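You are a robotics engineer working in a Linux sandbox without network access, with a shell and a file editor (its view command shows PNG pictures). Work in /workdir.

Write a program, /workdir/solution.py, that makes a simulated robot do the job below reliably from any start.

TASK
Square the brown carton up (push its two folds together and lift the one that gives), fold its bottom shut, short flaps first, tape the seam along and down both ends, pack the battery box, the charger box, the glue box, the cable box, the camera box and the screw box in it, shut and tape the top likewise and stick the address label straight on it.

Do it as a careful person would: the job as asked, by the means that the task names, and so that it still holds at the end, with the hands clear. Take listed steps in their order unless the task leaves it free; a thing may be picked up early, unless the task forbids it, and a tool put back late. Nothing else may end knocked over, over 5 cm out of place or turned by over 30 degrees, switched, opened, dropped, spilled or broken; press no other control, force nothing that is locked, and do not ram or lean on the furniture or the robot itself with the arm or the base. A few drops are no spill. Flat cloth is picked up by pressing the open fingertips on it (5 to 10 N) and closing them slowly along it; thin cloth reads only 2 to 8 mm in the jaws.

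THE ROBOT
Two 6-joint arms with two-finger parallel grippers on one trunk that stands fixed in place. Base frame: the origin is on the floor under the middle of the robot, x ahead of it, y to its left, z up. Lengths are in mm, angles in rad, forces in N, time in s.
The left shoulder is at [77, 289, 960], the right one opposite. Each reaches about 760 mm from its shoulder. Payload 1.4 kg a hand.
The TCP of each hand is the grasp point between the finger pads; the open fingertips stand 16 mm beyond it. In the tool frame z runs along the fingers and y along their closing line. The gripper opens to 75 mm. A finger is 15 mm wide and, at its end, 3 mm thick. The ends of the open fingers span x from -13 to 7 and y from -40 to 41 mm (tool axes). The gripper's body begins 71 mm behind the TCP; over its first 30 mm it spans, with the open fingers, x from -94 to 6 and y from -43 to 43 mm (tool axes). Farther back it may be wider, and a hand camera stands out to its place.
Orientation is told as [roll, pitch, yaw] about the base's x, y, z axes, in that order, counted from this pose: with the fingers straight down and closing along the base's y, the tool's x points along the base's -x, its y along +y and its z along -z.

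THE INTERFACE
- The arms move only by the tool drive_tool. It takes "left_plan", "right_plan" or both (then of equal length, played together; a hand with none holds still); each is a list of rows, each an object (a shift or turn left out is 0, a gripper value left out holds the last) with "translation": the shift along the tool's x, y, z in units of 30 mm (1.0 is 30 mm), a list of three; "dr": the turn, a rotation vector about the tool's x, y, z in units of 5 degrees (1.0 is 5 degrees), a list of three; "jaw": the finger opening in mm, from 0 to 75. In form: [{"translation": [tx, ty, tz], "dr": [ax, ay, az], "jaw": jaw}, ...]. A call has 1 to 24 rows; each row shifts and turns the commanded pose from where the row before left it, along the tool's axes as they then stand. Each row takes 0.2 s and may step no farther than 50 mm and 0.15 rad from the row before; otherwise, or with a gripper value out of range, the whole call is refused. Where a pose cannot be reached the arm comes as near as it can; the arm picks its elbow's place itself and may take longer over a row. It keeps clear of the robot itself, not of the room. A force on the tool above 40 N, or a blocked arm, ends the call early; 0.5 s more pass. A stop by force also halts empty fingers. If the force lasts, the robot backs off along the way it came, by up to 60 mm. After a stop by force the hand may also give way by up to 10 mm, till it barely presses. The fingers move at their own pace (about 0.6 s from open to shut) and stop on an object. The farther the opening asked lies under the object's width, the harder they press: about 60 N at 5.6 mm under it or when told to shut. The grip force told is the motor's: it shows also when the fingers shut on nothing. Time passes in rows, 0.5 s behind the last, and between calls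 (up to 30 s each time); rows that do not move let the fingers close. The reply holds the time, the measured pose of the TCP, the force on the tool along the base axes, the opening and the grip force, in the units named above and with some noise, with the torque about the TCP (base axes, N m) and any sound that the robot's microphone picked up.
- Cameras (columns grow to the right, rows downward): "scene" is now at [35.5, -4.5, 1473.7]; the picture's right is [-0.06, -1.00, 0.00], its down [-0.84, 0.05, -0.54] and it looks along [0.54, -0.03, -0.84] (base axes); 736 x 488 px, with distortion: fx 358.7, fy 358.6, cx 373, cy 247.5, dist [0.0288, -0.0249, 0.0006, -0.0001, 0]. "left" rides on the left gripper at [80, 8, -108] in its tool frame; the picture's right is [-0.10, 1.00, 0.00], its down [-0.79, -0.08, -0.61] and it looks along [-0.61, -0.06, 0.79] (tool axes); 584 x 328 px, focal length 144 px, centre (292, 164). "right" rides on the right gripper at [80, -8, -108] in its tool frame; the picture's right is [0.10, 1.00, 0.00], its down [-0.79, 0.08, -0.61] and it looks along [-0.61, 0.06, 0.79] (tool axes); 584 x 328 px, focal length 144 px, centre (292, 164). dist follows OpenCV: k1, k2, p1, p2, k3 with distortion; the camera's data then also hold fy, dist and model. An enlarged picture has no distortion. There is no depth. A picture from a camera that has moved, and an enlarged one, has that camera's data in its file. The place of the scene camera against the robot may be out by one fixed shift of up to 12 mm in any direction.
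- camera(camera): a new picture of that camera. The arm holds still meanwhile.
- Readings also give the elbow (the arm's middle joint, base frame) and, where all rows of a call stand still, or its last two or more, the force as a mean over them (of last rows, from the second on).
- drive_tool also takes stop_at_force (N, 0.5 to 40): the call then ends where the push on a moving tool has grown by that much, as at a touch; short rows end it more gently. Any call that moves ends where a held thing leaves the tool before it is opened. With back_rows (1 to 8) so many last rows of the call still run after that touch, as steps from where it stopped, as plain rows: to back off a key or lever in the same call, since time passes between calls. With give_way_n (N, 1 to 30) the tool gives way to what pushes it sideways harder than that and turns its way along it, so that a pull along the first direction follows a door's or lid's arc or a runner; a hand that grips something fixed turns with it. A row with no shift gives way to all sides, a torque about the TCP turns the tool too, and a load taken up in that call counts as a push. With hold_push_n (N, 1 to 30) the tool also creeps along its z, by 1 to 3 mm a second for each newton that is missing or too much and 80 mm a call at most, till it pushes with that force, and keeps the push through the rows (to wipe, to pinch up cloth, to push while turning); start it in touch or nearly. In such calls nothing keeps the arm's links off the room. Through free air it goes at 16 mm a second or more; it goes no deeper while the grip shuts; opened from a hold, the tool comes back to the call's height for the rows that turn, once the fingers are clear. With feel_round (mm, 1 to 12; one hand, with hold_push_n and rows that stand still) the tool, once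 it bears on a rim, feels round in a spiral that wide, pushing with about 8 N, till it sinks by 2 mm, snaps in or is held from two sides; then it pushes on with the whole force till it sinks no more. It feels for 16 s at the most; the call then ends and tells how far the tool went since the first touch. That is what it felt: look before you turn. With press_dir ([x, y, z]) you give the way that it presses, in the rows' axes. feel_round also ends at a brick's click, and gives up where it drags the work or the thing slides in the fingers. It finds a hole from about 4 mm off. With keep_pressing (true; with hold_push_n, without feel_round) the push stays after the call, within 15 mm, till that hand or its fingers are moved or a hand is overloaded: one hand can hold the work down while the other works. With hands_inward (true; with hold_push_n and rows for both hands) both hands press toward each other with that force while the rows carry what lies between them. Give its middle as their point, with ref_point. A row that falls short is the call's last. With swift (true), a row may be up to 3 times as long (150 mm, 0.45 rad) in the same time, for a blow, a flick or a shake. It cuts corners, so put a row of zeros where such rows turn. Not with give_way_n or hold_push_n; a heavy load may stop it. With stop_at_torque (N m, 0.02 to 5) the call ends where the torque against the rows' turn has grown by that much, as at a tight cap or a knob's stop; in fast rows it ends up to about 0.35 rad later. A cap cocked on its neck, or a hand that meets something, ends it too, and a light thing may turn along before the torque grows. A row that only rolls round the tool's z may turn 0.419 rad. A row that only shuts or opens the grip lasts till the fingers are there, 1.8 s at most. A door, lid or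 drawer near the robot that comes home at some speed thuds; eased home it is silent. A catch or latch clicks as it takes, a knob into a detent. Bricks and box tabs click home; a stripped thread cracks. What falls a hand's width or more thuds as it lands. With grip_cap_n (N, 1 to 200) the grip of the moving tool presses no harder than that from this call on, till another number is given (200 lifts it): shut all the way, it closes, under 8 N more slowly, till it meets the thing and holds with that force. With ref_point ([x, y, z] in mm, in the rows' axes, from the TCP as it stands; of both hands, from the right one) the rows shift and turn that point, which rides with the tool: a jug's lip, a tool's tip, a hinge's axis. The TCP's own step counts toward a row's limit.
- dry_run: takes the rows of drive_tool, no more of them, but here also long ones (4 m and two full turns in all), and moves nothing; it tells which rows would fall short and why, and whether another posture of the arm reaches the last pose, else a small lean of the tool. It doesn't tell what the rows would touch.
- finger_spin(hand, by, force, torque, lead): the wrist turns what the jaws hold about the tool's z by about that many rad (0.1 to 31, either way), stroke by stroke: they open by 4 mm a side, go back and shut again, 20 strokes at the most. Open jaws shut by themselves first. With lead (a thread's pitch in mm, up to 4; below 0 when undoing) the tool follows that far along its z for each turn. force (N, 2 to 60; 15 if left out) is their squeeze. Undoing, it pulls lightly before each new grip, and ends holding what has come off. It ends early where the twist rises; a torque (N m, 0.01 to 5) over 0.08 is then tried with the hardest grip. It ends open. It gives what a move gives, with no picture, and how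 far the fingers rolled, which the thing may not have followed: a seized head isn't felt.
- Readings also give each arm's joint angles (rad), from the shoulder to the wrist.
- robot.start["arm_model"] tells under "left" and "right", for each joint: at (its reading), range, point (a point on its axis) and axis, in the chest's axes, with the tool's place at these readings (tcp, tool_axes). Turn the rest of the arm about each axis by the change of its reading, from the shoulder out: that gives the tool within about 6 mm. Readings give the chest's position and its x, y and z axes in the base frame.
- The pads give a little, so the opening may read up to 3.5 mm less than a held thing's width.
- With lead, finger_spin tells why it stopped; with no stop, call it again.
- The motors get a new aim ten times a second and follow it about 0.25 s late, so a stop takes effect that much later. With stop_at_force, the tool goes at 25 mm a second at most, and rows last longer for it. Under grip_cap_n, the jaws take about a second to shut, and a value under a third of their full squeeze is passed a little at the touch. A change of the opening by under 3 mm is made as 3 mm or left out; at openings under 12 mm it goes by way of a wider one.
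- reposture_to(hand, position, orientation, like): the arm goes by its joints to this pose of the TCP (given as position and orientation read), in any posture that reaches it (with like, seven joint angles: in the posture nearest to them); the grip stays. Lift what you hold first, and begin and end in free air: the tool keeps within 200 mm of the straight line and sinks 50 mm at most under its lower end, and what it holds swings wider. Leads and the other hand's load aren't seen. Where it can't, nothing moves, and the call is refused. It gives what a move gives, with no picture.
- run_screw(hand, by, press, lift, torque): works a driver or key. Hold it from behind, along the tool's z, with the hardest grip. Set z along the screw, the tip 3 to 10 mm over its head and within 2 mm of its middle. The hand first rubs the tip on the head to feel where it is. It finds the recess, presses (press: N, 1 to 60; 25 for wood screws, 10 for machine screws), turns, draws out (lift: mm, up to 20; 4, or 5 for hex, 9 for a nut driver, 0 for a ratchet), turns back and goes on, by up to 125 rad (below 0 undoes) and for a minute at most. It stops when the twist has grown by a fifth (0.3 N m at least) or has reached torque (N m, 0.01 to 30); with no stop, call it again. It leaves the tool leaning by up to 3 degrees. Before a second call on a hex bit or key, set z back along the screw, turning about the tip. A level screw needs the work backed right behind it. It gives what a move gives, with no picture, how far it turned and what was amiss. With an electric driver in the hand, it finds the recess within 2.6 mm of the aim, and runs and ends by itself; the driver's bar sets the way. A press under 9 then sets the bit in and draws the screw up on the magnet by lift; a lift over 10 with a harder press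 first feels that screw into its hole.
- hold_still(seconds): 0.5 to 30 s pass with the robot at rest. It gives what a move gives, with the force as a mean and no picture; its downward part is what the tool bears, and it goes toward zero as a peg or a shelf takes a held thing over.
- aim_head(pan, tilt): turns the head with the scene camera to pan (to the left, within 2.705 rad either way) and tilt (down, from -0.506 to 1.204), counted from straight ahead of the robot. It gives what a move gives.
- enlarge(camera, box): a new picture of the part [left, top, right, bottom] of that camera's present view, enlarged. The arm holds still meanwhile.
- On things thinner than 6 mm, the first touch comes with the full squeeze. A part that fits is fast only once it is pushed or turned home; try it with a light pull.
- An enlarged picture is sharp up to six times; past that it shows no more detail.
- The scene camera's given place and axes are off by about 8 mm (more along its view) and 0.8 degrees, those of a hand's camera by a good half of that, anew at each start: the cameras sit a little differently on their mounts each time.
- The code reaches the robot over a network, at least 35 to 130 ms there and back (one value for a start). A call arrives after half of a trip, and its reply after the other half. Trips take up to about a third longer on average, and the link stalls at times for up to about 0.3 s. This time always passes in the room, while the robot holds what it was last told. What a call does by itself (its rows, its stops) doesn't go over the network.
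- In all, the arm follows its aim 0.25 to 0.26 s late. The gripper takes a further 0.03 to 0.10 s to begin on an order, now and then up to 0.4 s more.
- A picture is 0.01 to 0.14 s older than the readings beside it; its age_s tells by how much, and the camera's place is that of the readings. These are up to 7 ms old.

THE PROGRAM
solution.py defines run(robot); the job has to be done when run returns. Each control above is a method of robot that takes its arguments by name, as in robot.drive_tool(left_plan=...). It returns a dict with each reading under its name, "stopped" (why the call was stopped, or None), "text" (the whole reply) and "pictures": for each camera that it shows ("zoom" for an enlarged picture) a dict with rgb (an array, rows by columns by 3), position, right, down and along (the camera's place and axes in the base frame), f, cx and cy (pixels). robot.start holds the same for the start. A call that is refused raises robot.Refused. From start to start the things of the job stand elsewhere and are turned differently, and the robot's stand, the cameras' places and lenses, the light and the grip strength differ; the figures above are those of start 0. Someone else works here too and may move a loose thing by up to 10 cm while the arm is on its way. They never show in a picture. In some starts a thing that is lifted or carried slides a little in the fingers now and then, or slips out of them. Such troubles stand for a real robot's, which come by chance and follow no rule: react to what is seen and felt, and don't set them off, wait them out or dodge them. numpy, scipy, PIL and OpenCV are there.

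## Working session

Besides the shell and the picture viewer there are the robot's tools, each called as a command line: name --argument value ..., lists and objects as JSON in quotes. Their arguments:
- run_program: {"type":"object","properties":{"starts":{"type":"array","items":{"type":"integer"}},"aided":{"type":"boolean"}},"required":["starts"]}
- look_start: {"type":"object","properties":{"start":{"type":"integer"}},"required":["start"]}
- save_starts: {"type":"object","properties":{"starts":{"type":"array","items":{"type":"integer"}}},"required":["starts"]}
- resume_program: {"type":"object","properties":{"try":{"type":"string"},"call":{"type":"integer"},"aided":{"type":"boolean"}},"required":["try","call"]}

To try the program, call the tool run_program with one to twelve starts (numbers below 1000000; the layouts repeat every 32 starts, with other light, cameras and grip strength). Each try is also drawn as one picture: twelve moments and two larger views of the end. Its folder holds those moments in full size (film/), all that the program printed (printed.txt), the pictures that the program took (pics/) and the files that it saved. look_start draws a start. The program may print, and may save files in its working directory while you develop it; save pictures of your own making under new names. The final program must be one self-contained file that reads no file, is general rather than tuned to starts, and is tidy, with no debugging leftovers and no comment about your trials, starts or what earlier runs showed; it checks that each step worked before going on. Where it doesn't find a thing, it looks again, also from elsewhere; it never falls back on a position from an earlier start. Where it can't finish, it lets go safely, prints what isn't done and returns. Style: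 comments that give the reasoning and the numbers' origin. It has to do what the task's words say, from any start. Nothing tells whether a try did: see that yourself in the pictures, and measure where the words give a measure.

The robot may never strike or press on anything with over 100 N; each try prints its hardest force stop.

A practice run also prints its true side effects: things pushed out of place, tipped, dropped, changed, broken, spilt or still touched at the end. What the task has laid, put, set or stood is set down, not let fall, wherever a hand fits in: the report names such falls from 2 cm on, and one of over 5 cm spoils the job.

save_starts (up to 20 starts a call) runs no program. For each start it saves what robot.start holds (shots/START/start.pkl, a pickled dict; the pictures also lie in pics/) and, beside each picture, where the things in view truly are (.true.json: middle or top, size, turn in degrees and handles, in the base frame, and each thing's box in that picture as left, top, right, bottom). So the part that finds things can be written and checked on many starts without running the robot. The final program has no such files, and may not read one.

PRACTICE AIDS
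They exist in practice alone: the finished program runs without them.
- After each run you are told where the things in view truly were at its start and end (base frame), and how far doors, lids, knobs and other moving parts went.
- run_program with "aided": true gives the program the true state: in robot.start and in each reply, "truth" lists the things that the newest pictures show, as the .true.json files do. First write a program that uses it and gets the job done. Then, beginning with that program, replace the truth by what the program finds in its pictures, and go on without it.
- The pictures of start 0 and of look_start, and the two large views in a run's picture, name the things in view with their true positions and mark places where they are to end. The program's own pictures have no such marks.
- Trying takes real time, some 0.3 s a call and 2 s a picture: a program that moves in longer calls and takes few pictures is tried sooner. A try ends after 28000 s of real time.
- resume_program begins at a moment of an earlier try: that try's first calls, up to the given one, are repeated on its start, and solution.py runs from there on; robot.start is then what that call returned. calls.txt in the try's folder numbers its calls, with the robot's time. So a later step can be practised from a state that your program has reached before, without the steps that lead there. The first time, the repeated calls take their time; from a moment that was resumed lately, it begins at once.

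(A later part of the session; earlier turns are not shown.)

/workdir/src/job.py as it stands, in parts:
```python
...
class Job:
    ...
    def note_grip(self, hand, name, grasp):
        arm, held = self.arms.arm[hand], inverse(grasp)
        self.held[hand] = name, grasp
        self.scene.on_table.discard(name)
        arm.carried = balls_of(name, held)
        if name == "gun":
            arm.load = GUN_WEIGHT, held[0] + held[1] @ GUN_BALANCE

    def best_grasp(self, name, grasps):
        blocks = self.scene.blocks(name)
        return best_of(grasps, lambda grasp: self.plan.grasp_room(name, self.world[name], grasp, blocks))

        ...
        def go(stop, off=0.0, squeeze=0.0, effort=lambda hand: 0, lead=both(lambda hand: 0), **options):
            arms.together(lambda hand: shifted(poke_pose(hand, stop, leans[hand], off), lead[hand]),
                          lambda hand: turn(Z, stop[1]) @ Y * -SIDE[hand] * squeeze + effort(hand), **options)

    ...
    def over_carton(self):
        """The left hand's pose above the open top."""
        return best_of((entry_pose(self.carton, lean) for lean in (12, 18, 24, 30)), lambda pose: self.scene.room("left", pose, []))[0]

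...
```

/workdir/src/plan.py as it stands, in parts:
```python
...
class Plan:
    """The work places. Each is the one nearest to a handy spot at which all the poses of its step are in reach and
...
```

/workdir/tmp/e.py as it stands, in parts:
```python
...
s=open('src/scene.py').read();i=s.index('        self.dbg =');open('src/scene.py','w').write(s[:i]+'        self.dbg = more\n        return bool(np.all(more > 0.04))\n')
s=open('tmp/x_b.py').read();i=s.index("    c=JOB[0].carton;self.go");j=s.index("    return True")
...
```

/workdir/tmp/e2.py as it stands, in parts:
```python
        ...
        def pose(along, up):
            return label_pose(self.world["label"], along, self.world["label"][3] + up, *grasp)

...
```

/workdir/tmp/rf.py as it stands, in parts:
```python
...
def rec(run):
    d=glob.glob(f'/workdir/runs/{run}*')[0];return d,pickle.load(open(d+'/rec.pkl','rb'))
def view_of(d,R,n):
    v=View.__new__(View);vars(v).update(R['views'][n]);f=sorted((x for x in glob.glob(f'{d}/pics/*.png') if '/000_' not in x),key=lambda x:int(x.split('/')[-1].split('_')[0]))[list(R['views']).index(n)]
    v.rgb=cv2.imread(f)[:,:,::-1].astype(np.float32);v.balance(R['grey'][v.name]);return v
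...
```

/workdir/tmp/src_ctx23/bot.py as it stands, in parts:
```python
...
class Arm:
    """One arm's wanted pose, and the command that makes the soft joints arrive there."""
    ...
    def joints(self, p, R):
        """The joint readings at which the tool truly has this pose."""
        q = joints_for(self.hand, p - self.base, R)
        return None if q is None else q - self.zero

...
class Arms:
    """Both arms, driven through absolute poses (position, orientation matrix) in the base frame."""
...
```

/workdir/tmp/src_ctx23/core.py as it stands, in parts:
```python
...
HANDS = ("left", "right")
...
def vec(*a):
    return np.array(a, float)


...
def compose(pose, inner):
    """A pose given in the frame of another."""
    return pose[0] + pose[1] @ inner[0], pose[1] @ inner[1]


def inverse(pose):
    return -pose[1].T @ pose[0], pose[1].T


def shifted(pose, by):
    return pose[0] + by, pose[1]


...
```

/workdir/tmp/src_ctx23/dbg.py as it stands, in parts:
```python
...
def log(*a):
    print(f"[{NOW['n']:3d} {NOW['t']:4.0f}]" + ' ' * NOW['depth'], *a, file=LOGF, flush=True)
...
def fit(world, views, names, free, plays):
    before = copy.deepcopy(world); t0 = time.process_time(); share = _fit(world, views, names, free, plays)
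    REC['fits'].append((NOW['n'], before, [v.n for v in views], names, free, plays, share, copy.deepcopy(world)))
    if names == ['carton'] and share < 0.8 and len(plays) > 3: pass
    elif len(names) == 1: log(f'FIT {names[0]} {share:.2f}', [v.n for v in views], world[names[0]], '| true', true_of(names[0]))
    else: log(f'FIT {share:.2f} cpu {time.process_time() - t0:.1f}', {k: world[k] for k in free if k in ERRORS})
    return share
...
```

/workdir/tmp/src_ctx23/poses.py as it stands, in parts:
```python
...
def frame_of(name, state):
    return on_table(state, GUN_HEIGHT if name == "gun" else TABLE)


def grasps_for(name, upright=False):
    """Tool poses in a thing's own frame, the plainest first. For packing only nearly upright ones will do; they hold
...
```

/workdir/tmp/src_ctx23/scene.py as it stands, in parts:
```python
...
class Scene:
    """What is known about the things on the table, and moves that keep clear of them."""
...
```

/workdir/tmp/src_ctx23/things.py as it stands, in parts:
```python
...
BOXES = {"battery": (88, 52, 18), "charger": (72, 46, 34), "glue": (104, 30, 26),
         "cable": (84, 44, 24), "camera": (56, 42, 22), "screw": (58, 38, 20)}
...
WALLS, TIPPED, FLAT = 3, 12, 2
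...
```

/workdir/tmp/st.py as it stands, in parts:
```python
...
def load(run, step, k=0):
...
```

```bash
cd /workdir && sed -n 1,14p tmp/labgap.py; cat > tmp/route1.py <<'E'
exec(open('/workdir/tmp/v2.py').read())
R=pickle.load(open('/workdir/runs/139_start1132/rec.pkl','rb'))
st=[s for s in R['states'] if s[1]=='pack the battery box'][0]
world,arm,ont,feeder,grey,held,packed,home,plan=pickle.loads(st[2])
class Rb: start=None
arms=Arms.__new__(Arms); arms.arm={}
for h in HANDS:
    a=Arm.__new__(Arm); vars(a).update(arm[h]); arms.arm[h]=a
arms.reply={'left_width':51,'right_width':0}; arms.elbow_room=25
sc=Scene.__new__(Scene); sc.arms=arms; sc.world=world; sc.on_table=ont; sc.feeder=feeder
p=Plan.__new__(Plan); vars(p).update(plan,scene=sc)
job=Job.__new__(Job); job.arms,job.scene,job.world,job.plan,job.held=arms,sc,world,p,{}
for b in BOXES: print(b,world[b])
world['battery']=vec(244.7,266.1,-93.2)
g,m=job.best_grasp('battery',grasps_for('battery',upright=True)); pose=shifted(compose(frame_of('battery',world['battery']),g),55*Z)
print(m,pose[0],pose[1][:,2]); job.note_grip('left','battery',g)
a=arms.arm['left']; a.goal=pose; a.q=a.joints(*pose)
def play(paths,**k):
    for i,P in enumerate(paths['left']): print(i+1,np.round(compose(P,inverse(g))[0]),end=' ')
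arms.play=play
sc.go('left',job.over_carton())
E
python3 -W ignore tmp/route1.py; grep -n "^BOXES" -A3 src/things.py; grep -n "def grasps_for" -A22 src/poses.py
```

```text
exec(open('/workdir/tmp/v2.py').read())
import pickle,glob,re,sys
np.set_printoptions(precision=0,suppress=True,linewidth=200)
class A: pass
rows=[]
for d in sorted(glob.glob('/workdir/runs/13[1268]*')+glob.glob('/workdir/runs/1[4-9]*')):
    try: rec=pickle.load(open(d+'/rec.pkl','rb'))
    except: continue
    st=[s for s in rec['states'] if s[1]=='stick the label on']
    if not st: continue
    world,arm,ont,feeder,grey,held,packed,home,plan=pickle.loads(st[0][2])
    L=open(d+'/log.txt').read().split('===== stick')[1].split('\n')
    k=[i for i,x in enumerate(L) if 'FIT label' in x]
    if len(k)<2: continue
battery [245.1 273.6 -90.4]
charger [247.1 385.1 -89.9]
glue [396.9 314.8  36.3]
cable [316.4 369.1 -89.7]
camera [394.6 398.3  -0.4]
screw [433.8 193.1  32.5]
1.0 [245.4 278.3 817. ] [ 0.   0.2 -1. ]
1 [237. 267. 807.] 2 [228. 267. 818.] 3 [233. 262. 823.] 4 [238. 258. 829.] 5 [243. 253. 835.] 6 [247. 248. 840.] 7 [252. 244. 846.] 8 [256. 239. 852.] 9 [261. 234. 857.] 10 [265. 229. 863.] 11 [269. 225. 868.] 12 [273. 220. 874.] 13 [277. 215. 879.] 14 [281. 210. 884.] 15 [284. 205. 889.] 16 [288. 200. 895.] 17 [292. 194. 900.] 18 [296. 189. 905.] 19 [299. 184. 910.] 20 [303. 178. 914.] 21 [306. 173. 919.] 22 [310. 167. 924.] 23 [313. 161. 929.] 24 [317. 155. 934.] 25 [320. 149. 938.] 26 [323. 142. 943.] 27 [327. 136. 947.] 28 [330. 129. 952.] 29 [333. 122. 956.] 30 [336. 115. 960.] 31 [338. 107. 965.] 32 [341. 100. 969.] 33 [343.  92. 973.] 34 [346.  84. 977.] 35 [348.  75. 982.] 36 [349.  67. 986.] 37 [351.  58. 990.] 38 [352.  49. 994.] 39 [353.  40. 998.] 40 [ 354.   30. 1002.] 41 [ 355.   20.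 1006.] 42 [ 355.   10. 1010.] 43 [ 354.    0. 1014.] 44 [ 354.  -10. 1018.] 45 [ 361.  -19. 1005.] 46 [368. -28. 991.] 47 [375. -36. 977.] 48 [381. -44. 963.] 7:BOXES = {"battery": (88, 52, 18), "charger": (72, 46, 34), "glue": (104, 30, 26),
8-         "cable": (84, 44, 24), "camera": (56, 42, 22), "screw": (58, 38, 20)}
9-# The carton: half its inner length and width, half a wall's height, flap length and card thickness.
10-HALF_LONG, HALF_WIDE, HALF_HIGH, FLAP, CARD = 120.0, 85.0, 51.0, 86.0, 3.6
86:def grasps_for(name, upright=False):
87-    """Tool poses in a thing's own frame, the plainest first. For packing only nearly upright ones will do; they hold
88-    a box 18 mm off its middle, so that the hand's bulk and its camera both fit between the carton's ends. A thing that
89-    lies far off and crosswise is taken askew."""
90-    if name == "gun":
91-        others = [(skew, forward, roll) for skew in (0, 25, -25)
92-                  for forward, roll in ((0, 0), (15, 0), (30, 0), (40, 0), (15, 180), (-15, 180), (-15, 0), (-30, 180))]
93-        return [TAPE_GRIP] + [(CARRY_POINT, leaning(skew, forward, 0, roll)) for skew, forward, roll in others if not upright]
94-    length, _, height = BOXES[name]
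95-    # Leant farther to the side, the higher finger would pass over the box.
96-    slants = itertools.product((0, 20, -20), (0, 9, -9))
97-    leans = [(0, 10, 0)] if upright else [(skew, f * s, side) for skew, side in slants for f in (0, 10, 20, 30, 40, 46, 53) for s in (1, -1)]
98-    yaws = (0, 180) if upright or length > 60 else (0, 180, 90, 270)
99-    return [tip_at(turn(Z, yaw) @ vec(18 * upright, 0, max(height - 15, 5 + 10 * abs(sin(forward)))), leaning(yaw + skew, forward, side))
100-            for skew, forward, side in leans for yaw in yaws]
101-
102-
103-def pointing_pose(hand, spot, lean):
104-    """A fingertip at this spot, leaning away from the shoulder."""
105-    return tip_at(spot, leaning(heading(spot - SHOULDER[hand]), lean, 0, 75 * SIDE[hand]))
106-
107-
108-def drawing_pose(name, place, lean, above=0.0):
```

```bash
cd /workdir && for s in 1134 1136; do echo "#### $s"; grep -m1 PLAN runs/139_start$s/log.txt; n=$(grep -n '===== stick' runs/139_start$s/log.txt | cut -d: -f1); sed -n "$n,+75p" runs/139_start$s/log.txt | cut -c1-170 | grep -v "FIT carton 0.[0-7]" | awk 'NR<=62'; done
```

```text
#### 1134
[ 48   84] PLAN [ 340. -140.    0.] [ 400. -135.   41.] [340. -80.   0.] [ 455. -220.  -16.] table [ 177. -956.  797.  374.] board [ 666.  -313.    -0.8]
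[967 1735] ===== stick the label on
[967 1735] > stick_label
[968 1735]  FIT carton 0.89 [968] [ 402.3 -136.5   40.9   92.5   90.    90.    90.    90.    90.    90.    90.    90.     3. ] | true 
[969 1735]  FIT label 1.00 [969] [548.4  45.3  -0.4 815. ] | true None
[969 1735]  > take_label
[969 1735]   > carry
[969 1735]    > keep_room
[969 1735]     > refind gun
[970 1744]    m23 l:[294 -13 806] lag[2 0 5] P[0 0 0] w0 
[971 1749]    m23 r:[ 506 -259  805] lag[3 0 5] P[0 0 0] w0 
[974 1750]    m1 l:[313 -31 805] lag[1 1 5] P[0 0 0] w0 r:[ 494 -242  807] lag[1 0 3] P[0 0 0] w0 
[975 1751]    m1 l:[310 -26 800] lag[ 4 -4 11] P[0 0 0] w0 r:[ 494 -243  809] lag[2 0 2] P[0 0 0] w0 
[976 1752]    m1 l:[319 -35 817] lag[-5  6 -7] P[0 0 0] w0 r:[ 495 -243  809] lag[1 0 2] P[0 0 0] w0 
[977 1753]    m3 l:[322 -40 813] lag[ 1 -2 -2] P[0 0 0] w0 r:[ 484 -232  811] lag[2 0 0] P[0 0 0] w0 
[978 1754]    m4 l:[325 -40 814] lag[ 0 -3 -4] P[ 5 -6  0] w0 r:[ 481 -227  811] lag[ 4 -2  0] P[-5  6  0] w0 
[979 1758]    m15 l:[336 -72 813] lag[ 3 -1 -2] P[0 0 0] w0 r:[ 462 -287  811] lag[0 0 0] P[0 0 0] w0 
[980 1760]    m5 l:[319 -41 814] lag[-1  2 -4] P[0 0 0] w0 r:[ 482 -321  810] lag[0 0 0] P[0 0 0] w0 
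[981 1765]   m23 l:[150 542 980] lag[2 1 4] P[0 0 0] w0 
[982 1769]   m20 r:[ 149 -541  983] lag[ 2 -1  1] P[0 0 0] w0 
[983 1769]   FIT carton 0.89 [983] [ 399.3 -182.    31.9   92.5   90.    90.    90.    90.    90.    90.    90.    90.     3. ] | true 
[984 1775]   m24 l:[520 180 860] lag[ -67 -134  -15] P[0 0 0] w24 
[985 1777]   m6 l:[450  46 840] lag[3 0 5] P[0 0 0] w24 
[986 1777]   FIT label 0.99 [986] [545.1  47.6  -0.2 809.9] | true None
[987 1779]   m4 l:[468  46 806] lag[2 2 4] P[0 0 0] w24 
[988 1780]   m1 l:[470  48 806] lag[1 0 4] P[0 0 0] w24 
[989 1780]   m1 l:[470  51 806] lag[ 0 -3  4] P[0 0 0] w24 
[990 1781]   m1 l:[468  47 810] lag[2 1 0] P[0 0 0] w24 
[991 1782]   m1 l:[470  48 808] lag[0 0 2] P[0 0 0] w24 
[992 1784]   m6 l:[505  48 814] lag[ 0  0 -4] P[0 0 0] w24 
[993 1784]   m1 l:[505  49 806] lag[ 0 -1  3] P[0 0 0] w24 
[994 1785]   m1 l:[505  47 811] lag[ 0  1 -1] P[0 0 0] w24 
[995 1787]   m5 l:[505  46 827] lag[ 0  2 -3] P[0 0 0] w24 
[998 1789]   m1 l:[505  45 833] lag[0 0 0] P[0 0 0] w1 
[998 1789]   EXC take_label Failed('a move was cut short (stopped in row 1 (left hand): the force on the tool passed its limit at 40 N (the readings are from after the st
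[998 1789]  EXC stick_label Failed('a move was cut short (stopped in row 1 (left hand): the force on the tool passed its limit at 40 N (the readings are from after the st
[998 1789] > back_off
[999 1791]  m3 l:[505  45 833] lag[0 0 0] P[0 0 0] w1 r:[ 150 -541  982] lag[0 0 0] P[0 0 0] w0 
[1000 1792]  m5 l:[475  56 877] lag[-2  0  1] P[0 0 0] w1 
[1001 1794]  m4 r:[ 152 -545 1025] lag[-2  4  3] P[0 0 0] w0 
[1001 1794] > stick_label
[1002 1799]  m24 l:[218 565 947] lag[-66 -23  37] P[0 0 0] w1 
[1003 1800]  m3 l:[150 540 985] lag[ 2  2 -1] P[0 0 0] w1 
[1004 1801]  m2 r:[ 151 -542  983] lag[0 0 1] P[0 0 0] w0 
[1005 1801]  FIT carton 0.91 [1005] [ 399.2 -182.    31.9   92.5   90.    90.    90.    90.    90.    90.    90.    90.     3. ] | true 
[1006 1801]  FIT label 0.27 [1006] [581.2  45.7   5.6 815. ] | true None
[1007 1807]  m24 l:[433 418 952] lag[ -75 -613    4] P[0 0 0] w1 
[1008 1813]  m24 l:[467 -17 981] lag[-110 -178  -24] P[0 0 0] w1 
[1009 1816]  m12 l:[ 357 -193  952] lag[ 0 -2  5] P[0 0 0] w1 
[1010 1816]  m1 l:[ 358 -196  931] lag[0 1 3] P[0 0 0] w1 
[1011 1817]  m1 l:[ 357 -196  932] lag[0 1 2] P[0 0 0] w1 
[1012 1818]  m1 l:[ 359 -193  931] lag[-2 -2  4] P[0 0 0] w1 
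[1013 1819]  m1 l:[ 358 -195  936] lag[ 0  0 -2] P[0 0 0] w1 
[1014 1820]  m1 l:[ 357 -194  934] lag[ 0 -1  0] P[0 0 0] w1 
[1015 1824]  m17 l:[ 342 -172  864] lag[ 0  4 -8] P[0 0 0] w1 
[1016 1827]  m12 r:[ 384 -239  886] lag[ 2 -1  1] P[0 0 0] w0 
[1017 1828]  m2 r:[ 385 -239  858] lag[ 1 -1  0] P[0 0 0] w0 
[1018 1829]  m3 r:[ 381 -240  843] lag[5 0 3] P[ 0  0 -4] w0 
[1019 1830]  m1 l:[ 341 -172  861] lag[ 0  3 -5] P[0 0 0] w13 
[1020 1832]  m9 l:[ 317 -131  857] lag[ 2 -1  0] P[0 0 0] w13 
[1021 1833]  m2 r:[ 386 -240  857] lag[-1  0  1] P[0 0 0] w0 
[1022 1834]  m2 l:[293 -96 900] lag[ 2  2 -3] P[0 0 0] w13 
[1023 1840]  m24 l:[305 513 932] lag[-153   30   52] P[0 0 0] w0 
#### 1136
[ 48   84] PLAN [415.  -5.   0.] [440. -95.  44.] [415.  -5.   0.] [515. -80.   0.] table [ 342. -800.  962.  530.] board [768.  -71.5   2.5]
[688 1250] ===== stick the label on
[688 1250] > stick_label
[689 1250]  FIT carton 0.89 [689] [438.5 -93.8  44.6  89.9  90.   90.   90.   90.   90.   90.   90.   90.    3. ] | true 
[690 1250]  FIT label 0.75 [690] [757.3 230.5  29.8 815. ] | true None
[690 1250]  > take_label
[691 1256]   m24 l:[685 253 855] lag[-10 -70 -10] P[0 0 0] w24 
[692 1257]   m2 l:[673 183 843] lag[2 0 2] P[0 0 0] w24 
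[693 1257]   FIT label 1.00 [693] [757.  226.9  29.8 815. ] | true None
[694 1258]   m3 l:[690 191 814] lag[ 2 -1  1] P[0 0 0] w24 
[695 1259]   m1 l:[693 191 816] lag[-1 -2 -1] P[0 0 0] w24 
[696 1260]   m1 l:[692 188 816] lag[ 0  1 -1] P[0 0 0] w24 
[697 1261]   m1 l:[693 191 816] lag[-1 -2 -1] P[0 0 0] w24 
[698 1262]   m1 l:[686 193 802] lag[ 6 -4 13] P[0 0 0] w24 
[698 1262]   EXC take_label Failed('the hand is caught on its way to the label')
[698 1262]  EXC stick_label Failed('the hand is caught on its way to the label')
[698 1262] > back_off
[699 1263]  m3 l:[681 196 794] lag[ 5 -2  8] P[0 0 0] w24 r:[ 155 -545  984] lag[-2  1  0] P[0 0 0] w0 
[700 1264]  m5 l:[653 182 837] lag[ 3 -6  8] P[0 0 0] w24 
[701 1265]  m1 r:[ 155 -545  984] lag[-2  1  0] P[0 0 0] w0 
[701 1265] > stick_label
[702 1271]  m24 l:[188 577 962] lag[-36 -34  22] P[0 0 0] w0 
[703 1272]  m2 l:[150 544 983] lag[ 2 -1  1] P[0 0 0] w0 
[704 1272]  FIT carton 0.89 [704] [438.4 -93.8  44.6  89.9  90.   90.   90.   90.   90.   90.   90.   90.    3. ] | true 
[705 1272]  FIT label 0.75 [705] [757.3 230.4  29.8 815. ] | true None
[705 1272]  > take_label
[706 1278]   m24 l:[682 292 858] lag[  -7 -109  -13] P[0 0 0] w24 
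[707 1279]   m3 l:[672 184 845] lag[ 3 -1  0] P[0 0 0] w24 
[708 1279]   FIT label 1.00 [708] [756.9 227.2  29.9 814.8] | true None
[709 1280]   m3 l:[690 192 812] lag[ 2 -2  3] P[0 0 0] w24 
[710 1281]   m1 l:[692 190 815] lag[ 0  0 -1] P[0 0 0] w24 
[711 1283]   m6 l:[722 207 818] lag[ 0  0 -3] P[0 0 0] w24 
[712 1284]   m1 l:[723 207 816] lag[ 0  0 -1] P[0 0 0] w24 
[713 1285]   m4 l:[720 209 820] lag[ 2 -2  5] P[0 0 0] w24 
[714 1286]   m1 l:[720 210 822] lag[ 2 -3  3] P[0 0 0] w0 
[715 1292]   m24 l:[637 163 948] lag[-2 -6 17] P[0 0 0] w0 
[716 1293]   m2 l:[633 160 961] lag[ 3 -3  4] P[0 0 0] w0 
[717 1293]   FIT label 0.35 [717] [763.8 230.4  29.7 824.6] | true None
[718 1293]  FIT carton 0.89 [718] [438.4 -93.7  44.6  89.9  90.   90.   90.   90.   90.   90.   90.   90.    3. ] | true 
[719 1297]  m19 l:[ 399 -113  953] lag[ 2 -2  4] P[0 0 0] w0 
[720 1298]  m1 l:[ 397 -115  937] lag[ 3  0 -2] P[0 0 0] w0 
[721 1299]  m1 l:[ 400 -112  928] lag[ 1 -3  6] P[0 0 0] w0 
[722 1300]  m1 l:[ 400 -113  932] lag[ 1 -3  3] P[0 0 0] w0 
[723 1301]  m1 l:[ 401 -116  937] lag[-1  0 -2] P[0 0 0] w0 
[724 1302]  m1 l:[ 401 -115  933] lag[-1  0  1] P[0 0 0] w0 
[725 1306]  m17 l:[383 -96 862] lag[-4  2 -5] P[0 0 0] w0 
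[726 1309]  m15 r:[ 444 -154  889] lag[-5  1 -3] P[0 0 0] w0 
[727 1310]  m2 r:[ 440 -154  859] lag[-2  1  0] P[0 0 0] w0 
[728 1312]  m3 r:[ 436 -157  843] lag[2 4 4] P[ 0  0 -4] w0 
[729 1312]  m1 l:[382 -93 858] lag[-3  0 -1] P[0 0 0] w14 
[730 1315]  m9 l:[350 -62 855] lag[-1  0  2] P[0 0 0] w14 
[731 1316]  m2 r:[ 436 -154  856] lag[2 1 3] P[0 0 0] w0 
[732 1317]  m2 l:[319 -33 898] lag[-1  2 -2] P[0 0 0] w14 
[733 1322]  m24 l:[273 526 936] lag[-121   16   48] P[0 0 0] w0 
[734 1324]  m6 l:[150 544 980] lag[ 1 -2  4] P[0 0 0] w0 
[735 1325]  m2 r:[ 409 -125  885] lag[-1  2  1] P[0 0 0] w0 
[736 1326]  m2 r:[ 408 -125  857] lag[0 1 1] P[0 0 0] w0 
[737 1328]  m3 r:[ 407 -128  843] lag[1 5 3] P[ 0  0 -4] w0 
[738 1329]  m2 r:[ 408 -127  855] lag[1 3 4] P[0 0 0] w0 
[739 1330]  m4 r:[394 -80 856] lag[0 2 2] P[0 0 0] w0 
[740 1331]  m3 r:[393 -84 842] lag[2 6 4] P[ 0  0 -4] w0 
[741 1332]  m2 r:[393 -82 853] lag[1 4 5] P[0 0 0] w0 
[742 1334]  m3 r:[ 364 -110  857] lag[-1  1  1] P[0 0 0] w0 
```

```bash
cd /workdir && s=1135; grep -m1 PLAN runs/139_start$s/log.txt; n=$(grep -n '===== square' runs/139_start$s/log.txt | cut -d: -f1); m=$(grep -n '===== turn its' runs/139_start$s/log.txt | cut -d: -f1); sed -n "$n,${m}p" runs/139_start$s/log.txt | grep "FIT carton\|>\|EXC" | cut -c1-150; echo; grep -B14 -A3 -m1 "EXC fold\|EXC crease" runs/139_start$s/log.txt | cut -c1-200
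```

```text
[ 48   81] PLAN [415. -20.   0.] [440. -95.  44.] [400. -20.   0.] [ 515. -220.   -8.] table [ 336. -857.  956.  473.] board [ 801.  -326.5    7.5]
[167  264] FIT carton 0.99 [167] [ 488.9 -234.3   13.9    2.     0.     0.     0.     0.     0.     0.     0.     0.     0. ] | true 
[167  264] > keep_room
[167  264]  > refind gun
[168  264] > slide_flat [ 515. -220.   -8.]
[182  297] FIT carton 0.95 [182] [ 513.5 -228.6   -6.6    2.     0.     0.     0.     0.     0.     0.     0.     0.     0. ] | true 
[182  297] > square_once
[182  297]  > hold_ledge
[185  306]   FIT carton 0.72 [185] [ 517.2 -234.4   -5.9    2.     0.     0.     0.     0.     0.     0.     0.     0.     0. ] | true 
[198  320]  EXC square_once Failed('the right hand cannot reach [ 448. -545.  783.]')
[198  320] > back_off
[204  332] FIT carton 0.96 [204] [ 519.2 -230.8   -7.3    2.     0.     0.     0.     0.     0.     0.     0.     0.     0. ] | true 
[204  332] > keep_room
[204  332]  > refind gun
[205  332] > square_once
[205  332]  > hold_ledge
[208  342]   FIT carton 0.62 [208] [ 525.7 -239.8   -6.4    2.     0.     0.     0.     0.     0.     0.     0.     0.     0. ] | true 
[221  356]  EXC square_once Failed('the right hand cannot reach [ 454. -549.  783.]')
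[221  356] > back_off
[227  368] FIT carton 0.94 [227] [ 527.6 -234.7   -8.2    2.     0.     0.     0.     0.     0.     0.     0.     0.     0. ] | true 
[227  368] > keep_room
[227  368]  > refind gun
[228  368] > slide_flat [ 515. -220.   -8.]
[242  401] FIT carton 0.93 [242] [ 527.3 -233.    -9.7    2.     0.     0.     0.     0.     0.     0.     0.     0.     0. ] | true 
[242  401] > slide_flat [ 506.4 -210.9   -6.8]
[256  433] FIT carton 0.94 [256] [ 524.  -228.1   -9.5    2.     0.     0.     0.     0.     0.     0.     0.     0.     0. ] | true 
[256  433] > slide_flat [ 503.  -208.    -6.1]
[270  464] FIT carton 0.93 [270] [ 519.9 -222.9   -9.     2.     0.     0.     0.     0.     0.     0.     0.     0.     0. ] | true 
[270  464] > square_once
[270  464]  > hold_ledge
[273  473]   FIT carton 0.70 [273] [ 524.1 -230.2   -8.2    2.     0.     0.     0.     0.     0.     0.     0.     0.     0. ] | true 
[298  505]  FIT carton 1.00 [298] [ 530.6 -219.4   -7.2   37.3    0.     0.     0.     0.     0.     0.     0.     0.     0. ] | true 
[312  552] FIT carton 0.79 [312] [ 532.6 -212.8   -6.8   91.2    0.     0.     0.     0.     0.     0.     0.     0.     0. ] | true 
[312  552] FIT carton 0.18 [312] [ 561.6 -216.6   -5.1   57.7    0.     0.     0.     0.     0.     0.     0.     0.     0. ] | true 
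[312  552] FIT carton 0.27 [312] [ 531.3 -210.6   -4.4   19.2    0.     0.     0.     0.     0.     0.     0.     0.     0. ] | true 
[312  552] FIT carton 0.29 [312] [ 531.8 -207.8   -6.1    4.7    0.     0.     0.     0.     0.     0.     0.     0.     0. ] | true 
[314  554] FIT carton 0.92 [314] [ 533.4 -211.2   -6.9   90.4    0.     0.     0.     0.     0.     0.     0.     0.     0. ] | true 
[314  554] FIT carton 0.90 [314] [ 533.7 -209.8   -7.1   89.8    0.     0.     0.     0.     0.     0.     0.     0.     0. ] | true 
[314  554] FIT carton 0.93 [314] [ 533.2 -216.7   -7.2   92.4    0.     0.     0.     0.     0.     0.     0.     0.     0. ] | true 
[314  554] FIT carton 0.92 [314] [ 533.5 -211.4   -6.9   90.5    0.     0.     0.     0.     0.     0.     0.     0.     0. ] | true 
[314  554] FIT carton 0.92 [314] [ 533.5 -211.2   -6.9   90.4    0.     0.     0.     0.     0.     0.     0.     0.     0. ] | true 
[314  554] FIT carton 0.91 [314] [ 533.6 -210.6   -7.1   90.1    0.     0.     0.     0.     0.     0.     0.     0.     0. ] | true 
[314  554] FIT carton 0.91 [314] [ 533.6 -210.6   -7.1   90.1    0.     0.     0.     0.     0.     0.     0.     0.     0. ] | true 
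[314  554] FIT carton 0.91 [314] [ 533.6 -210.6   -7.1   90.1    0.     0.     0.     0.     0.     0.     0.     0.     0. ] | true 
[314  554] FIT carton 0.91 [314] [ 533.6 -210.6   -7.1   90.1    0.     0.     0.     0.     0.     0.     0.     0.     0. ] | true 
[314  554] FIT carton 0.84 [314] [ 531.9 -231.    -6.7   97.3    0.     0.     0.     0.     0.     0.     0.     0.     0. ] | true 
[314  554] FIT carton 0.84 [314] [ 531.9 -231.    -6.7   97.3    0.     0.     0.     0.     0.     0.     0.     0.     0. ] | true 
[314  554] FIT carton 0.84 [314] [ 531.9 -231.    -6.7   97.3    0.     0.     0.     0.     0.     0.     0.     0.     0. ] | true 
[314  554] FIT carton 0.84 [314] [ 531.9 -231.    -6.7   97.3    0.     0.     0.     0.     0.     0.     0.     0.     0. ] | true 
[315  554] FIT carton 0.81 [315] [ 532.4 -214.6   -6.8   91.9    0.     0.     0.     0.     0.     0.     0.     0.     0. ] | true 

[735 1281]  m24 r:[514 -38 943] lag[-2  3  3] P[0 0 0] w0 
[736 1281]  FIT carton 0.99 [736] [401.3 -25.1   1.7  91.9  90.   90.   90.   90.   90.    0.8  90.   -1.4   3. ] | true 
[737 1282]  m3 l:[292 -27 914] lag[-1  2 -3] P[0 0 0] w0 r:[514 -36 913] lag[-3  1 -2] P[0 0 0] w0 
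[738 1283]  m1 l:[291 -26 909] lag[0 0 2] P[0 0 0] w0 r:[515 -36 913] lag[-4  1 -2] P[0 0 0] w0 
[739 1284]  m1 r:[514 -35 913] lag[-3  0 -2] P[0 0 0] w0 
[740 1285]  m3 l:[315 -25 917] lag[-9  0 -5] P[2 0 0] w0 r:[496 -34 913] lag[ 1 -2 -1] P[-2  0  0] w0 
[741 1286]  m2 l:[326 -24 915] lag[-8 -1 -3] P[5 0 0] w0 r:[479 -33 913] lag[ 5 -2 -1] P[-5  0  0] w0 
[742 1287]  m2 l:[327 -26 913] lag[ 4  2 -2] P[ 3  0 -1] w0 r:[474 -34 915] lag[-1 -3 -4] P[-4  0 -1] w0 
[743 1288]  m2 l:[331 -26 908] lag[11  2 -2] P[ 4  0 -2] w0 r:[459 -33 910] lag[ 2 -3 -4] P[-4  0 -2] w0 
[744 1289]  m2 l:[336 -25 906] lag[6 1 0] P[ 6  0 -3] w0 r:[458 -34 908] lag[ 2 -2 -2] P[-3  0 -3] w0 
[745 1290]  m2 l:[350 -26 899] lag[3 2 2] P[ 6  0 -5] w0 r:[449 -35 902] lag[ 1 -2 -2] P[-2  0 -4] w0 
[746 1291]  m2 l:[360 -25 889] lag[2 2 4] P[ 5  0 -6] w0 r:[443 -35 897] lag[-2 -2 -5] P[-2  0 -4] w0 
[747 1292]  m2 l:[372 -21 878] lag[-3 -2  5] P[ 3  0 -7] w0 r:[441 -36 890] lag[-7 -2 -8] P[-2  0 -5] w0 
[750 1295]  m2 l:[370 -32 888] lag[-1 -1  0] P[0 0 0] w0 r:[453 -33 900] lag[0 0 0] P[0 0 0] w0 
[750 1295]  EXC crease_long_flaps Failed('a move was cut short (stopped in row 2 (right hand): the arm was blocked (hand on something outside); the commanded pose is now the measured one)')
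[750 1295] > back_off
[751 1296]  m3 l:[367 -34 890] lag[ 3  2 -2] P[0 0 0] w0 r:[456 -33 903] lag[-3  0 -3] P[0 0 0] w0 
[752 1298]  m6 l:[362  -6 944] lag[3 1 1] P[0 0 0] w0 
```

```bash
cd /workdir && s=1119; grep -m1 PLAN runs/138_start$s/log.txt; n=$(grep -n '===== square' runs/138_start$s/log.txt | cut -d: -f1); m=$(grep -n '===== turn its' runs/138_start$s/log.txt | cut -d: -f1); sed -n "$n,${m}p" runs/138_start$s/log.txt | grep "FIT carton\|>\|EXC" | cut -c1-130; s=1151; echo; n=$(grep -n '===== make' runs/139_start$s/log.txt | cut -d: -f1); m=$(grep -n '===== square' runs/139_start$s/log.txt | cut -d: -f1); sed -n "$n,${m}p" runs/139_start$s/log.txt | grep "charger\|EXC" | cut -c1-130
```

```text
[ 48   82] PLAN [370. -35.   0.] [ 440. -105.   44.] [370. -35.   0.] [ 485. -160.   -8.] table [ 234. -902.  854.  428.] board [ 663.  -206.5    0.8]
[158  232] FIT carton 1.00 [158] [ 407.2 -159.3    5.8    2.     0.     0.     0.     0.     0.     0.     0.     0.     0. ] | tr
[158  232] > keep_room
[158  232]  > refind gun
[159  232] > slide_flat [ 485. -160.   -8.]
[173  265] FIT carton 1.00 [173] [ 475.3 -165.9   -8.1    2.     0.     0.     0.     0.     0.     0.     0.     0.     0. ] | tr
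[173  265] > square_once
[173  265]  > hold_ledge
[176  273]   FIT carton 0.74 [176] [ 469.4 -163.9   -8.8    2.     0.     0.     0.     0.     0.     0.     0.     0.     0. ] | 
[197  302]  FIT carton 0.99 [197] [ 482.3 -156.9   -5.6   36.7    0.     0.     0.     0.     0.     0.     0.     0.     0. ] | t
[211  348] FIT carton 0.58 [211] [ 489.4 -133.3   -4.    87.2    0.     0.     0.     0.     0.     0.     0.     0.     0. ] | tr
[211  348] FIT carton 0.14 [211] [ 489.7 -148.2   -3.8   58.5    0.     0.     0.     0.     0.     0.     0.     0.     0. ] | tr
[211  348] FIT carton 0.25 [211] [ 483.2 -130.1   -2.    17.1    0.     0.     0.     0.     0.     0.     0.     0.     0. ] | tr
[211  348] FIT carton 0.27 [211] [ 480.4 -129.3   -2.     3.6    0.     0.     0.     0.     0.     0.     0.     0.     0. ] | tr
[214  350] FIT carton 0.58 [214] [ 489.6 -133.2   -4.    87.2    0.     0.     0.     0.     0.     0.     0.     0.     0. ] | tr
[214  350] > back_off
[219  360] FIT carton 0.59 [219] [ 489.5 -133.2   -4.    87.2    0.     0.     0.     0.     0.     0.     0.     0.     0. ] | tr
[219  360] FIT carton 0.13 [219] [ 489.3 -147.5   -3.4   58.2    0.     0.     0.     0.     0.     0.     0.     0.     0. ] | tr
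[219  360] FIT carton 0.30 [219] [ 491.8 -130.2   -2.3   16.7    0.     0.     0.     0.     0.     0.     0.     0.     0. ] | tr
[219  360] FIT carton 0.29 [219] [ 483.2 -129.4   -2.1    4.1    0.     0.     0.     0.     0.     0.     0.     0.     0. ] | tr
[222  361] FIT carton 0.59 [222] [ 489.7 -133.1   -4.    87.2    0.     0.     0.     0.     0.     0.     0.     0.     0. ] | tr
[222  361] > back_off
[227  371] FIT carton 0.58 [227] [ 489.6 -133.1   -4.    87.2    0.     0.     0.     0.     0.     0.     0.     0.     0. ] | tr
[227  371] FIT carton 0.16 [227] [ 513.4 -134.    -3.1   59.4    0.     0.     0.     0.     0.     0.     0.     0.     0. ] | tr
[227  371] FIT carton 0.29 [227] [ 492.2 -130.2   -2.3   16.9    0.     0.     0.     0.     0.     0.     0.     0.     0. ] | tr
[227  371] FIT carton 0.05 [227] [ 489.5 -150.3   -4.4    4.9    0.     0.     0.     0.     0.     0.     0.     0.     0. ] | tr
[230  372] FIT carton 0.59 [230] [ 489.7 -133.2   -4.    87.2    0.     0.     0.     0.     0.     0.     0.     0.     0. ] | tr
[230  372] > back_off
[235  382] FIT carton 0.58 [235] [ 489.6 -133.2   -4.    87.2    0.     0.     0.     0.     0.     0.     0.     0.     0. ] | tr
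[235  382] FIT carton 0.14 [235] [ 489.7 -148.3   -3.8   58.6    0.     0.     0.     0.     0.     0.     0.     0.     0. ] | tr
[235  382] FIT carton 0.27 [235] [ 491.  -130.2   -2.2   16.9    0.     0.     0.     0.     0.     0.     0.     0.     0. ] | tr
[235  382] FIT carton 0.06 [235] [ 489.4 -153.    -5.6    4.8    0.     0.     0.     0.     0.     0.     0.     0.     0. ] | tr
[237  384] FIT carton 0.89 [237] [ 489.2 -149.    -4.3   92.5    0.     0.     0.     0.     0.     0.     0.     0.     0. ] | tr
[238  384] FIT carton 0.90 [238] [ 488.4 -149.4   -4.2   92.7    0.     0.     0.     0.     0.     0.     0.     0.     0. ] | tr

[ 48   83]  > refind charger
[ 99  154]  > refind charger
[ 99  154]  > park charger
[ 99  154]   > refind charger
[ 99  154]   > draw_near charger [648.6 308.6  44.2] 20
[101  157]    FIT charger 0.49 [101] [685.5 223.7  40.3] | true None
[101  157]    FIT charger 0.43 [101] [679.2 226.7  55.4] | true None
[101  157]    FIT charger 0.55 [101] [686.2 223.1  38.5] | true None
[101  157]    FIT charger 0.33 [101] [680.7 226.9  65. ] | true None
[101  157]    FIT charger 0.47 [101] [674.8 228.9  24.7] | true None
[101  157]    FIT charger 0.34 [101] [679.5 228.8  78.6] | true None
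[101  157]    FIT charger 0.44 [101] [671.2 236.8  14.8] | true None
[101  157]    FIT charger 0.41 [101] [679.  228.2  86.5] | true None
[101  157]    FIT charger 0.36 [101] [672.3 235.3   6. ] | true None
[101  157]    FIT charger 0.64 [101] [675.5 231.3  42.7] | true None
[101  157]   > refind charger
[101  157]   > draw_near charger [658.8 298.3  38.5] 35
[103  159]    FIT charger 0.20 [103] [676.1 216.   41.7] | true None
[103  159]    FIT charger 0.27 [103] [687.2 227.   46.3] | true None
[103  159]    FIT charger 0.18 [103] [696.9 213.2  28. ] | true None
[103  159]    FIT charger 0.19 [103] [697.5 213.7  60.9] | true None
[103  159]    FIT charger 0.21 [103] [697.9 213.5  21.5] | true None
[103  159]    FIT charger 0.23 [103] [690.2 203.   67.9] | true None
[103  159]    FIT charger 0.15 [103] [672.4 231.5   4. ] | true None
[103  159]    FIT charger 0.23 [103] [688.9 207.7  79. ] | true None
[103  159]    FIT charger 0.24 [103] [673.6 223.6  -5.7] | true None
[103  159]    FIT charger 0.23 [103] [681.2 238.8  40.6] | true None
[103  159]    FIT charger 0.26 [103] [680.7 240.   45.5] | true None
[103  159]    FIT charger 0.20 [103] [700.3 207.5  29.3] | true None
[103  159]    FIT charger 0.27 [103] [688.4 209.5  60.4] | true None
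[103  159]    FIT charger 0.15 [103] [694.7 219.5  21.1] | true None
[103  159]    FIT charger 0.24 [103] [688.1 213.1  68.3] | true None
[103  159]    FIT charger 0.19 [103] [665.3 236.3   6.7] | true None
[103  159]    FIT charger 0.21 [103] [685.4 218.6  80.7] | true None
[103  159]    FIT charger 0.22 [103] [669.1 228.   -5.3] | true None
[108  166]    FIT charger 0.93 [108] [663.1 230.1  44.5] | true None
[108  166]    FIT charger 0.93 [108] [663.1 230.1  44.5] | true None
[108  166]   > refind charger
[108  166]   > draw_near charger [649.2 308.9  44.5] 20
[110  173]    FIT charger 0.90 [110] [671.9 229.6  43.1] | true None
[118  182]    FIT charger 0.63 [118] [650.9 307.6  49.2] | true None
[118  182]    FIT charger 0.65 [118] [652.2 306.9  46. ] | true None
[118  182]   > refind charger
[118  182]   > take charger
[120  186]    FIT charger 1.00 [120] [665.1 297.1  48.7] | true None
[120  186]   > refind charger
[120  186]   > take charger
[122  188]    FIT charger 0.45 [122] [642.3 288.   49.1] | true None
[122  188]    FIT charger 0.44 [122] [642.5 288.3  49.7] | true None
[122  188]    FIT charger 0.49 [122] [646.2 294.4  47.6] | true None
[122  188]    FIT charger 0.24 [122] [647.5 290.3  68. ] | true None
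[122  188]    FIT charger 0.34 [122] [647.3 291.8  39.7] | true None
[122  188]    FIT charger 0.19 [122] [635.7 296.   81.3] | true None
[122  188]    FIT charger 0.22 [122] [657.3 290.6  17.7] | true None
[122  188]    FIT charger 0.26 [122] [643.  289.9  93.4] | true None
[122  188]    FIT charger 0.23 [122] [655.9 286.4   6.3] | true None
[122  188]    FIT charger 0.33 [122] [647.1 299.4  52.1] | true None
[122  188]    FIT charger 0.00 [122] [665.1 297.1  58.7] | true None
[122  188]    FIT charger 0.52 [122] [637.6 289.8  47.4] | true None
[122  188]    FIT charger 0.30 [122] [630.9 277.5  70.1] | true None
[122  188]    FIT charger 0.44 [122] [638.8 288.2  43.1] | true None
[122  188]    FIT charger 0.21 [122] [630.6 280.   86.7] | true None
[122  188]    FIT charger 0.16 [122] [649.5 288.7  22.3] | true None
[122  188]    FIT charger 0.22 [122] [630.2 282.   92.1] | true None
[122  188]    FIT charger 0.17 [122] [638.9 281.4   3.4] | true None
[122  188]   > refind charger
[122  188]   > take charger
[124  189]    FIT charger 1.00 [124] [663.  296.   49.1] | true None
[124  189]   EXC park Failed('the charger could not be picked up')
[124  189]  EXC make_room Failed('the charger could not be picked up')
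[127  194]  > refind charger
[127  194]  > refind charger
[127  194]  > park charger
[127  194]   > refind charger
[127  194]   > take charger
[129  195]    FIT charger 1.00 [129] [654.4 297.3  48.8] | true None
[138  205]   > refind charger
[145  219]    FIT charger 1.00 [145] [285.5 240.4 -89. ] | true None
```

```bash
cd /workdir && cat tmp/rf.py; grep -n "def best_match" -A22 src/scene.py; grep -n "def lifting_pose" -A12 src/poses.py; grep -n "def entry_pose" -A22 src/poses.py
```

```text
"""rf.py RUN:CALL ... : redo the recorded fits at those calls with the present code, and draw them"""
exec(open('/workdir/tmp/v2.py').read())
import glob
def rec(run):
    d=glob.glob(f'/workdir/runs/{run}*')[0];return d,pickle.load(open(d+'/rec.pkl','rb'))
def view_of(d,R,n):
    v=View.__new__(View);vars(v).update(R['views'][n]);f=sorted((x for x in glob.glob(f'{d}/pics/*.png') if '/000_' not in x),key=lambda x:int(x.split('/')[-1].split('_')[0]))[list(R['views']).index(n)]
    v.rgb=cv2.imread(f)[:,:,::-1].astype(np.float32);v.balance(R['grey'][v.name]);return v
def drawfit(v,names,w,s=1):
    im=cv2.resize(v.rgb[:,:,::-1].astype(np.uint8),None,fx=s,fy=s,interpolation=cv2.INTER_CUBIC)
    for n in names:
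        if n=='fingers' and v.name=='scene': continue
        sh=v.shape(n,w)
        for p in v.outline(sh,w)[1]:
            if np.isfinite(p).all() and abs(p).max()<5000: cv2.circle(im,(int(p[0]*s),int(p[1]*s)),1,(255,0,255),-1)
        for p in v.edges(sh,w,4)[2]: cv2.circle(im,(int(p[0]*s),int(p[1]*s)),1,(0,255,0),-1)
    return im
def tile(ims,cols=2,W=760):
    ims=[cv2.resize(im,(W,int(im.shape[0]*W/im.shape[1])),interpolation=cv2.INTER_AREA) for im in ims];ims+=[ims[0]*0]*(-len(ims)%cols);rows=[]
    for i in range(0,len(ims),cols):
        H=max(im.shape[0] for im in ims[i:i+cols]);rows.append(np.hstack([np.pad(im,((0,H-im.shape[0]),(0,0),(0,0))) for im in ims[i:i+cols]]))
    cv2.imwrite('/workdir/tmp/t.png',np.vstack(rows))
if __name__=='__main__':
    ims=[]
    for a in sys.argv[1:]:
        run,n=a.split(':');d,R=rec(run)
        _,w,vs,names,free,plays,share,after=[f for f in R['fits'] if f[0]==int(n)][0]
        V=[view_of(d,R,k) for k in vs];sh=fit(w,V,names,free,plays);print(a,names,'%.2f was %.2f'%(sh,share),[w[k] for k in free])
        ims+=[drawfit(v,names,w,2) for v in V]
    tile(ims,2,640)
74:    def best_match(self, name, guesses, view, spread, plays, enough):
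75-        """The state that fits best when begun from these guesses, the earlier ones first, and its share."""
76-        best = -1.0
77-        for guess in guesses:
78-            trial = {**self.world, name: guess}
79-            share = fit(trial, [view], [name], {name: spread}, plays)
80-            if share > best + 0.03:
81-                best, found = share, trial[name]
82-            if best > enough:
83-                break
84-        return found, best
85-
86-    def patch_of(self, name, *state):
87-        """Where in the overview a thing's colours are, or None; state is what follows its x, y and yaw."""
88-        place, score = search(self.overview, {**self.world, name: vec(0, 0, 0, *state)}, name, (self.on_table | {"board"}) - {name})
89-        return place if score > 0.3 else None
90-
91-    def seek(self, name, fresh=True, least=SEEN):
92-        """Seek a flat thing on the whole table, if need be with the head turned elsewhere."""
93-        for aim in HEAD:
94-            fresh = fresh or aim != HEAD[0]
95-            if fresh:
96-                self.aim(*aim)
11:def lifting_pose(place, angle, table=TABLE + 2.5):
12-    """The right fingers as a wedge under the right fold; as that rises they move to the face of its wall. Far to
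13-    the right, the hand begins turned more toward the robot, so that the arm need not stretch."""
14-    R = leaning(place[2] - 12 - np.clip(-(place[1] + 240) / 4, 0, 10) * max(1 - angle / 90, 0), 10, 40)
15-    at_fold = local(place, -35, -HALF_LONG - 172 * cos(angle), table + 2 + 172 * sin(angle)) + R[:, 2] * min(4 + angle, 25)
16-    on_wall = local(place, -20, -HALF_LONG - 150 * cos(angle) - 8 * sin(angle), table + 2 + 150 * sin(angle) - 8 * cos(angle))
17-    return tip_at(at_fold + (on_wall - at_fold) * np.clip((angle - 60) / 30, 0, 1), R)
18-
19-
20-def poke_pose(hand, stop, lean, off=0.0):
21-    """A shut fingertip on an end wall. A stop is the point between the fingertips, the carton's yaw and how far it
22-    has been tipped; the lean is forward and inward."""
23-    (point, yaw, tipped), side = stop, SIDE[hand]
155:def entry_pose(place, lean):
156-    """A held box just over the open top flaps."""
157-    return tip_at(local(place, 0, -12, MIDDLE[3] + HALF_HIGH + FLAP + 42), leaning(place[2], lean * 2 / 3, -lean, 90))
158-
159-
160-def label_pose(place, along, height, roll, skew, lean=55):
161-    """One left finger over the label and one under it, pitched about its short side; skew brings the arm in from the left."""
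162-    return tip_at(local(place, along, 0, height), turn(Z, place[2]) @ turn(Y, 90 - lean) @ leaning(skew, 90, 0, roll))
163-
164-
165-def label_spot(place):
166-    """On the near long flap, long side along the seam, as the board shows it."""
167-    return vec(*local(place, -42, 0, 0)[:2], place[2] - 90)
168-
169-
170-def dab_pose(spot, along, across, above=0.0):
171-    """The right fingertip on the label."""
172-    return tip_at(local(spot, along, across, TOP[3] + above), leaning(spot[2], -25, 25))
173-
174-
175-def poke_point(place, tipped, offset):
176-    """The point between the fingertips: so far from the walls' middle toward the top flaps."""
177-    return local(place, 0, 0, MIDDLE[tipped]) + turn(Z, place[2]) @ turn(Y, 90 * tipped) @ X * offset
```

```bash
cd /workdir && cat > tmp/sqfit.py <<'E'
__name__='x'
exec(open('/workdir/tmp/rf.py').read())
import re
# the first close look after each squaring: share from the present guess and from more upright guesses
for d in sorted(glob.glob('/workdir/runs/13[689]_*')):
    L=open(d+'/log.txt').read(); R=pickle.load(open(d+'/rec.pkl','rb'))
    for f in R['fits']:
        n,w,vs,names,free,plays,share,after=f
        if names==['carton'] and w['carton'][WALLS]==88 and w['carton'][TIPPED]==0 and len(plays)==3:
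            v=view_of(d,R,vs[0]); out=[]
            for walls in (88,94,100):
                t={**w,'carton':w['carton'].copy()}; t['carton'][WALLS]=walls
                s=fit(t,[v],names,free,plays); out.append(f"{s:.2f} y{t['carton'][1]:.0f} w{t['carton'][3]:.0f}")
            print(d[-4:],n,' | '.join(out)); break
E
python3 -W ignore tmp/sqfit.py
```

```text
1106 300 0.33 y-258 w88 | 0.66 y-256 w92 | 0.29 y-258 w98
1107 142 0.95 y-13 w92 | 0.95 y-13 w92 | 0.94 y-13 w92
1108 275 0.54 y-280 w93 | 0.87 y-279 w93 | 0.60 y-286 w95
1109 171 0.91 y-203 w93 | 0.92 y-203 w93 | 0.66 y-212 w96
1110 155 0.92 y-50 w93 | 0.92 y-50 w93 | 0.64 y-69 w99
1111 204 0.51 y-186 w90 | 0.94 y-186 w93 | 0.58 y-188 w96
1112 254 0.74 y-212 w92 | 0.93 y-212 w93 | 0.69 y-220 w95
1113 181 0.65 y-87 w88 | 0.89 y-103 w94 | 0.74 y-99 w92
1114 203 0.64 y-127 w87 | 0.97 y-146 w93 | 0.61 y-165 w100
1115 153 0.68 y-93 w88 | 0.95 y-107 w93 | 0.73 y-115 w96
1116 198 0.60 y-90 w88 | 0.94 y-103 w93 | 0.57 y-124 w100
1117 204 0.85 y-258 w93 | 0.85 y-258 w93 | 0.51 y-259 w94
1118 199 0.53 y-95 w88 | 0.86 y-108 w93 | 0.57 y-129 w100
1119 211 0.58 y-133 w87 | 0.90 y-149 w93 | 0.53 y-167 w99
1120 219 0.58 y-154 w90 | 0.91 y-163 w92 | 0.61 y-182 w99
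1121 212 0.97 y-136 w93 | 0.96 y-136 w93 | 0.97 y-136 w93
1122 165 0.88 y-77 w93 | 0.91 y-78 w93 | 0.72 y-85 w95
1123 186 0.98 y-210 w93 | 0.98 y-210 w93 | 0.98 y-210 w93
1124 224 0.98 y-245 w93 | 0.95 y-245 w93 | 0.97 y-245 w93
1125 208 0.96 y-250 w93 | 0.96 y-250 w93 | 0.52 y-253 w96
1126 172 0.57 y-62 w91 | 0.90 y-66 w93 | 0.65 y-86 w99
1127 176 0.70 y-71 w92 | 0.97 y-72 w93 | 0.71 y-85 w97
1128 181 0.68 y-142 w88 | 0.98 y-156 w92 | 0.62 y-175 w99
1129 258 0.65 y-95 w88 | 0.96 y-110 w93 | 0.63 y-128 w99
1130 184 0.98 y-248 w93 | 0.98 y-248 w93 | 0.60 y-251 w95
1131 152 0.58 y-111 w90 | 1.00 y-111 w93 | 0.96 y-111 w93
1132 192 0.67 y-151 w88 | 0.97 y-166 w93 | 0.60 y-179 w97
1133 205 0.94 y-274 w93 | 0.94 y-274 w93 | 0.52 y-275 w96
1134 204 0.67 y-192 w87 | 0.96 y-209 w93 | 0.96 y-209 w93
1135 312 0.79 y-213 w91 | 0.97 y-218 w93 | 0.71 y-224 w95
1136 199 0.63 y-59 w91 | 0.92 y-65 w93 | 0.66 y-74 w96
1137 163 0.44 y-96 w89 | 0.97 y-112 w93 | 0.71 y-134 w101
1138 248 0.87 y-276 w93 | 0.86 y-276 w93 | 0.64 y-283 w95
1139 143 0.57 y14 w88 | 0.94 y4 w93 | 0.72 y-6 w96
1151 235 0.27 y-143 w86 | 0.88 y-144 w93 | 0.56 y-165 w100
1183 224 0.62 y-154 w87 | 0.92 y-170 w93 | 0.93 y-170 w93
```

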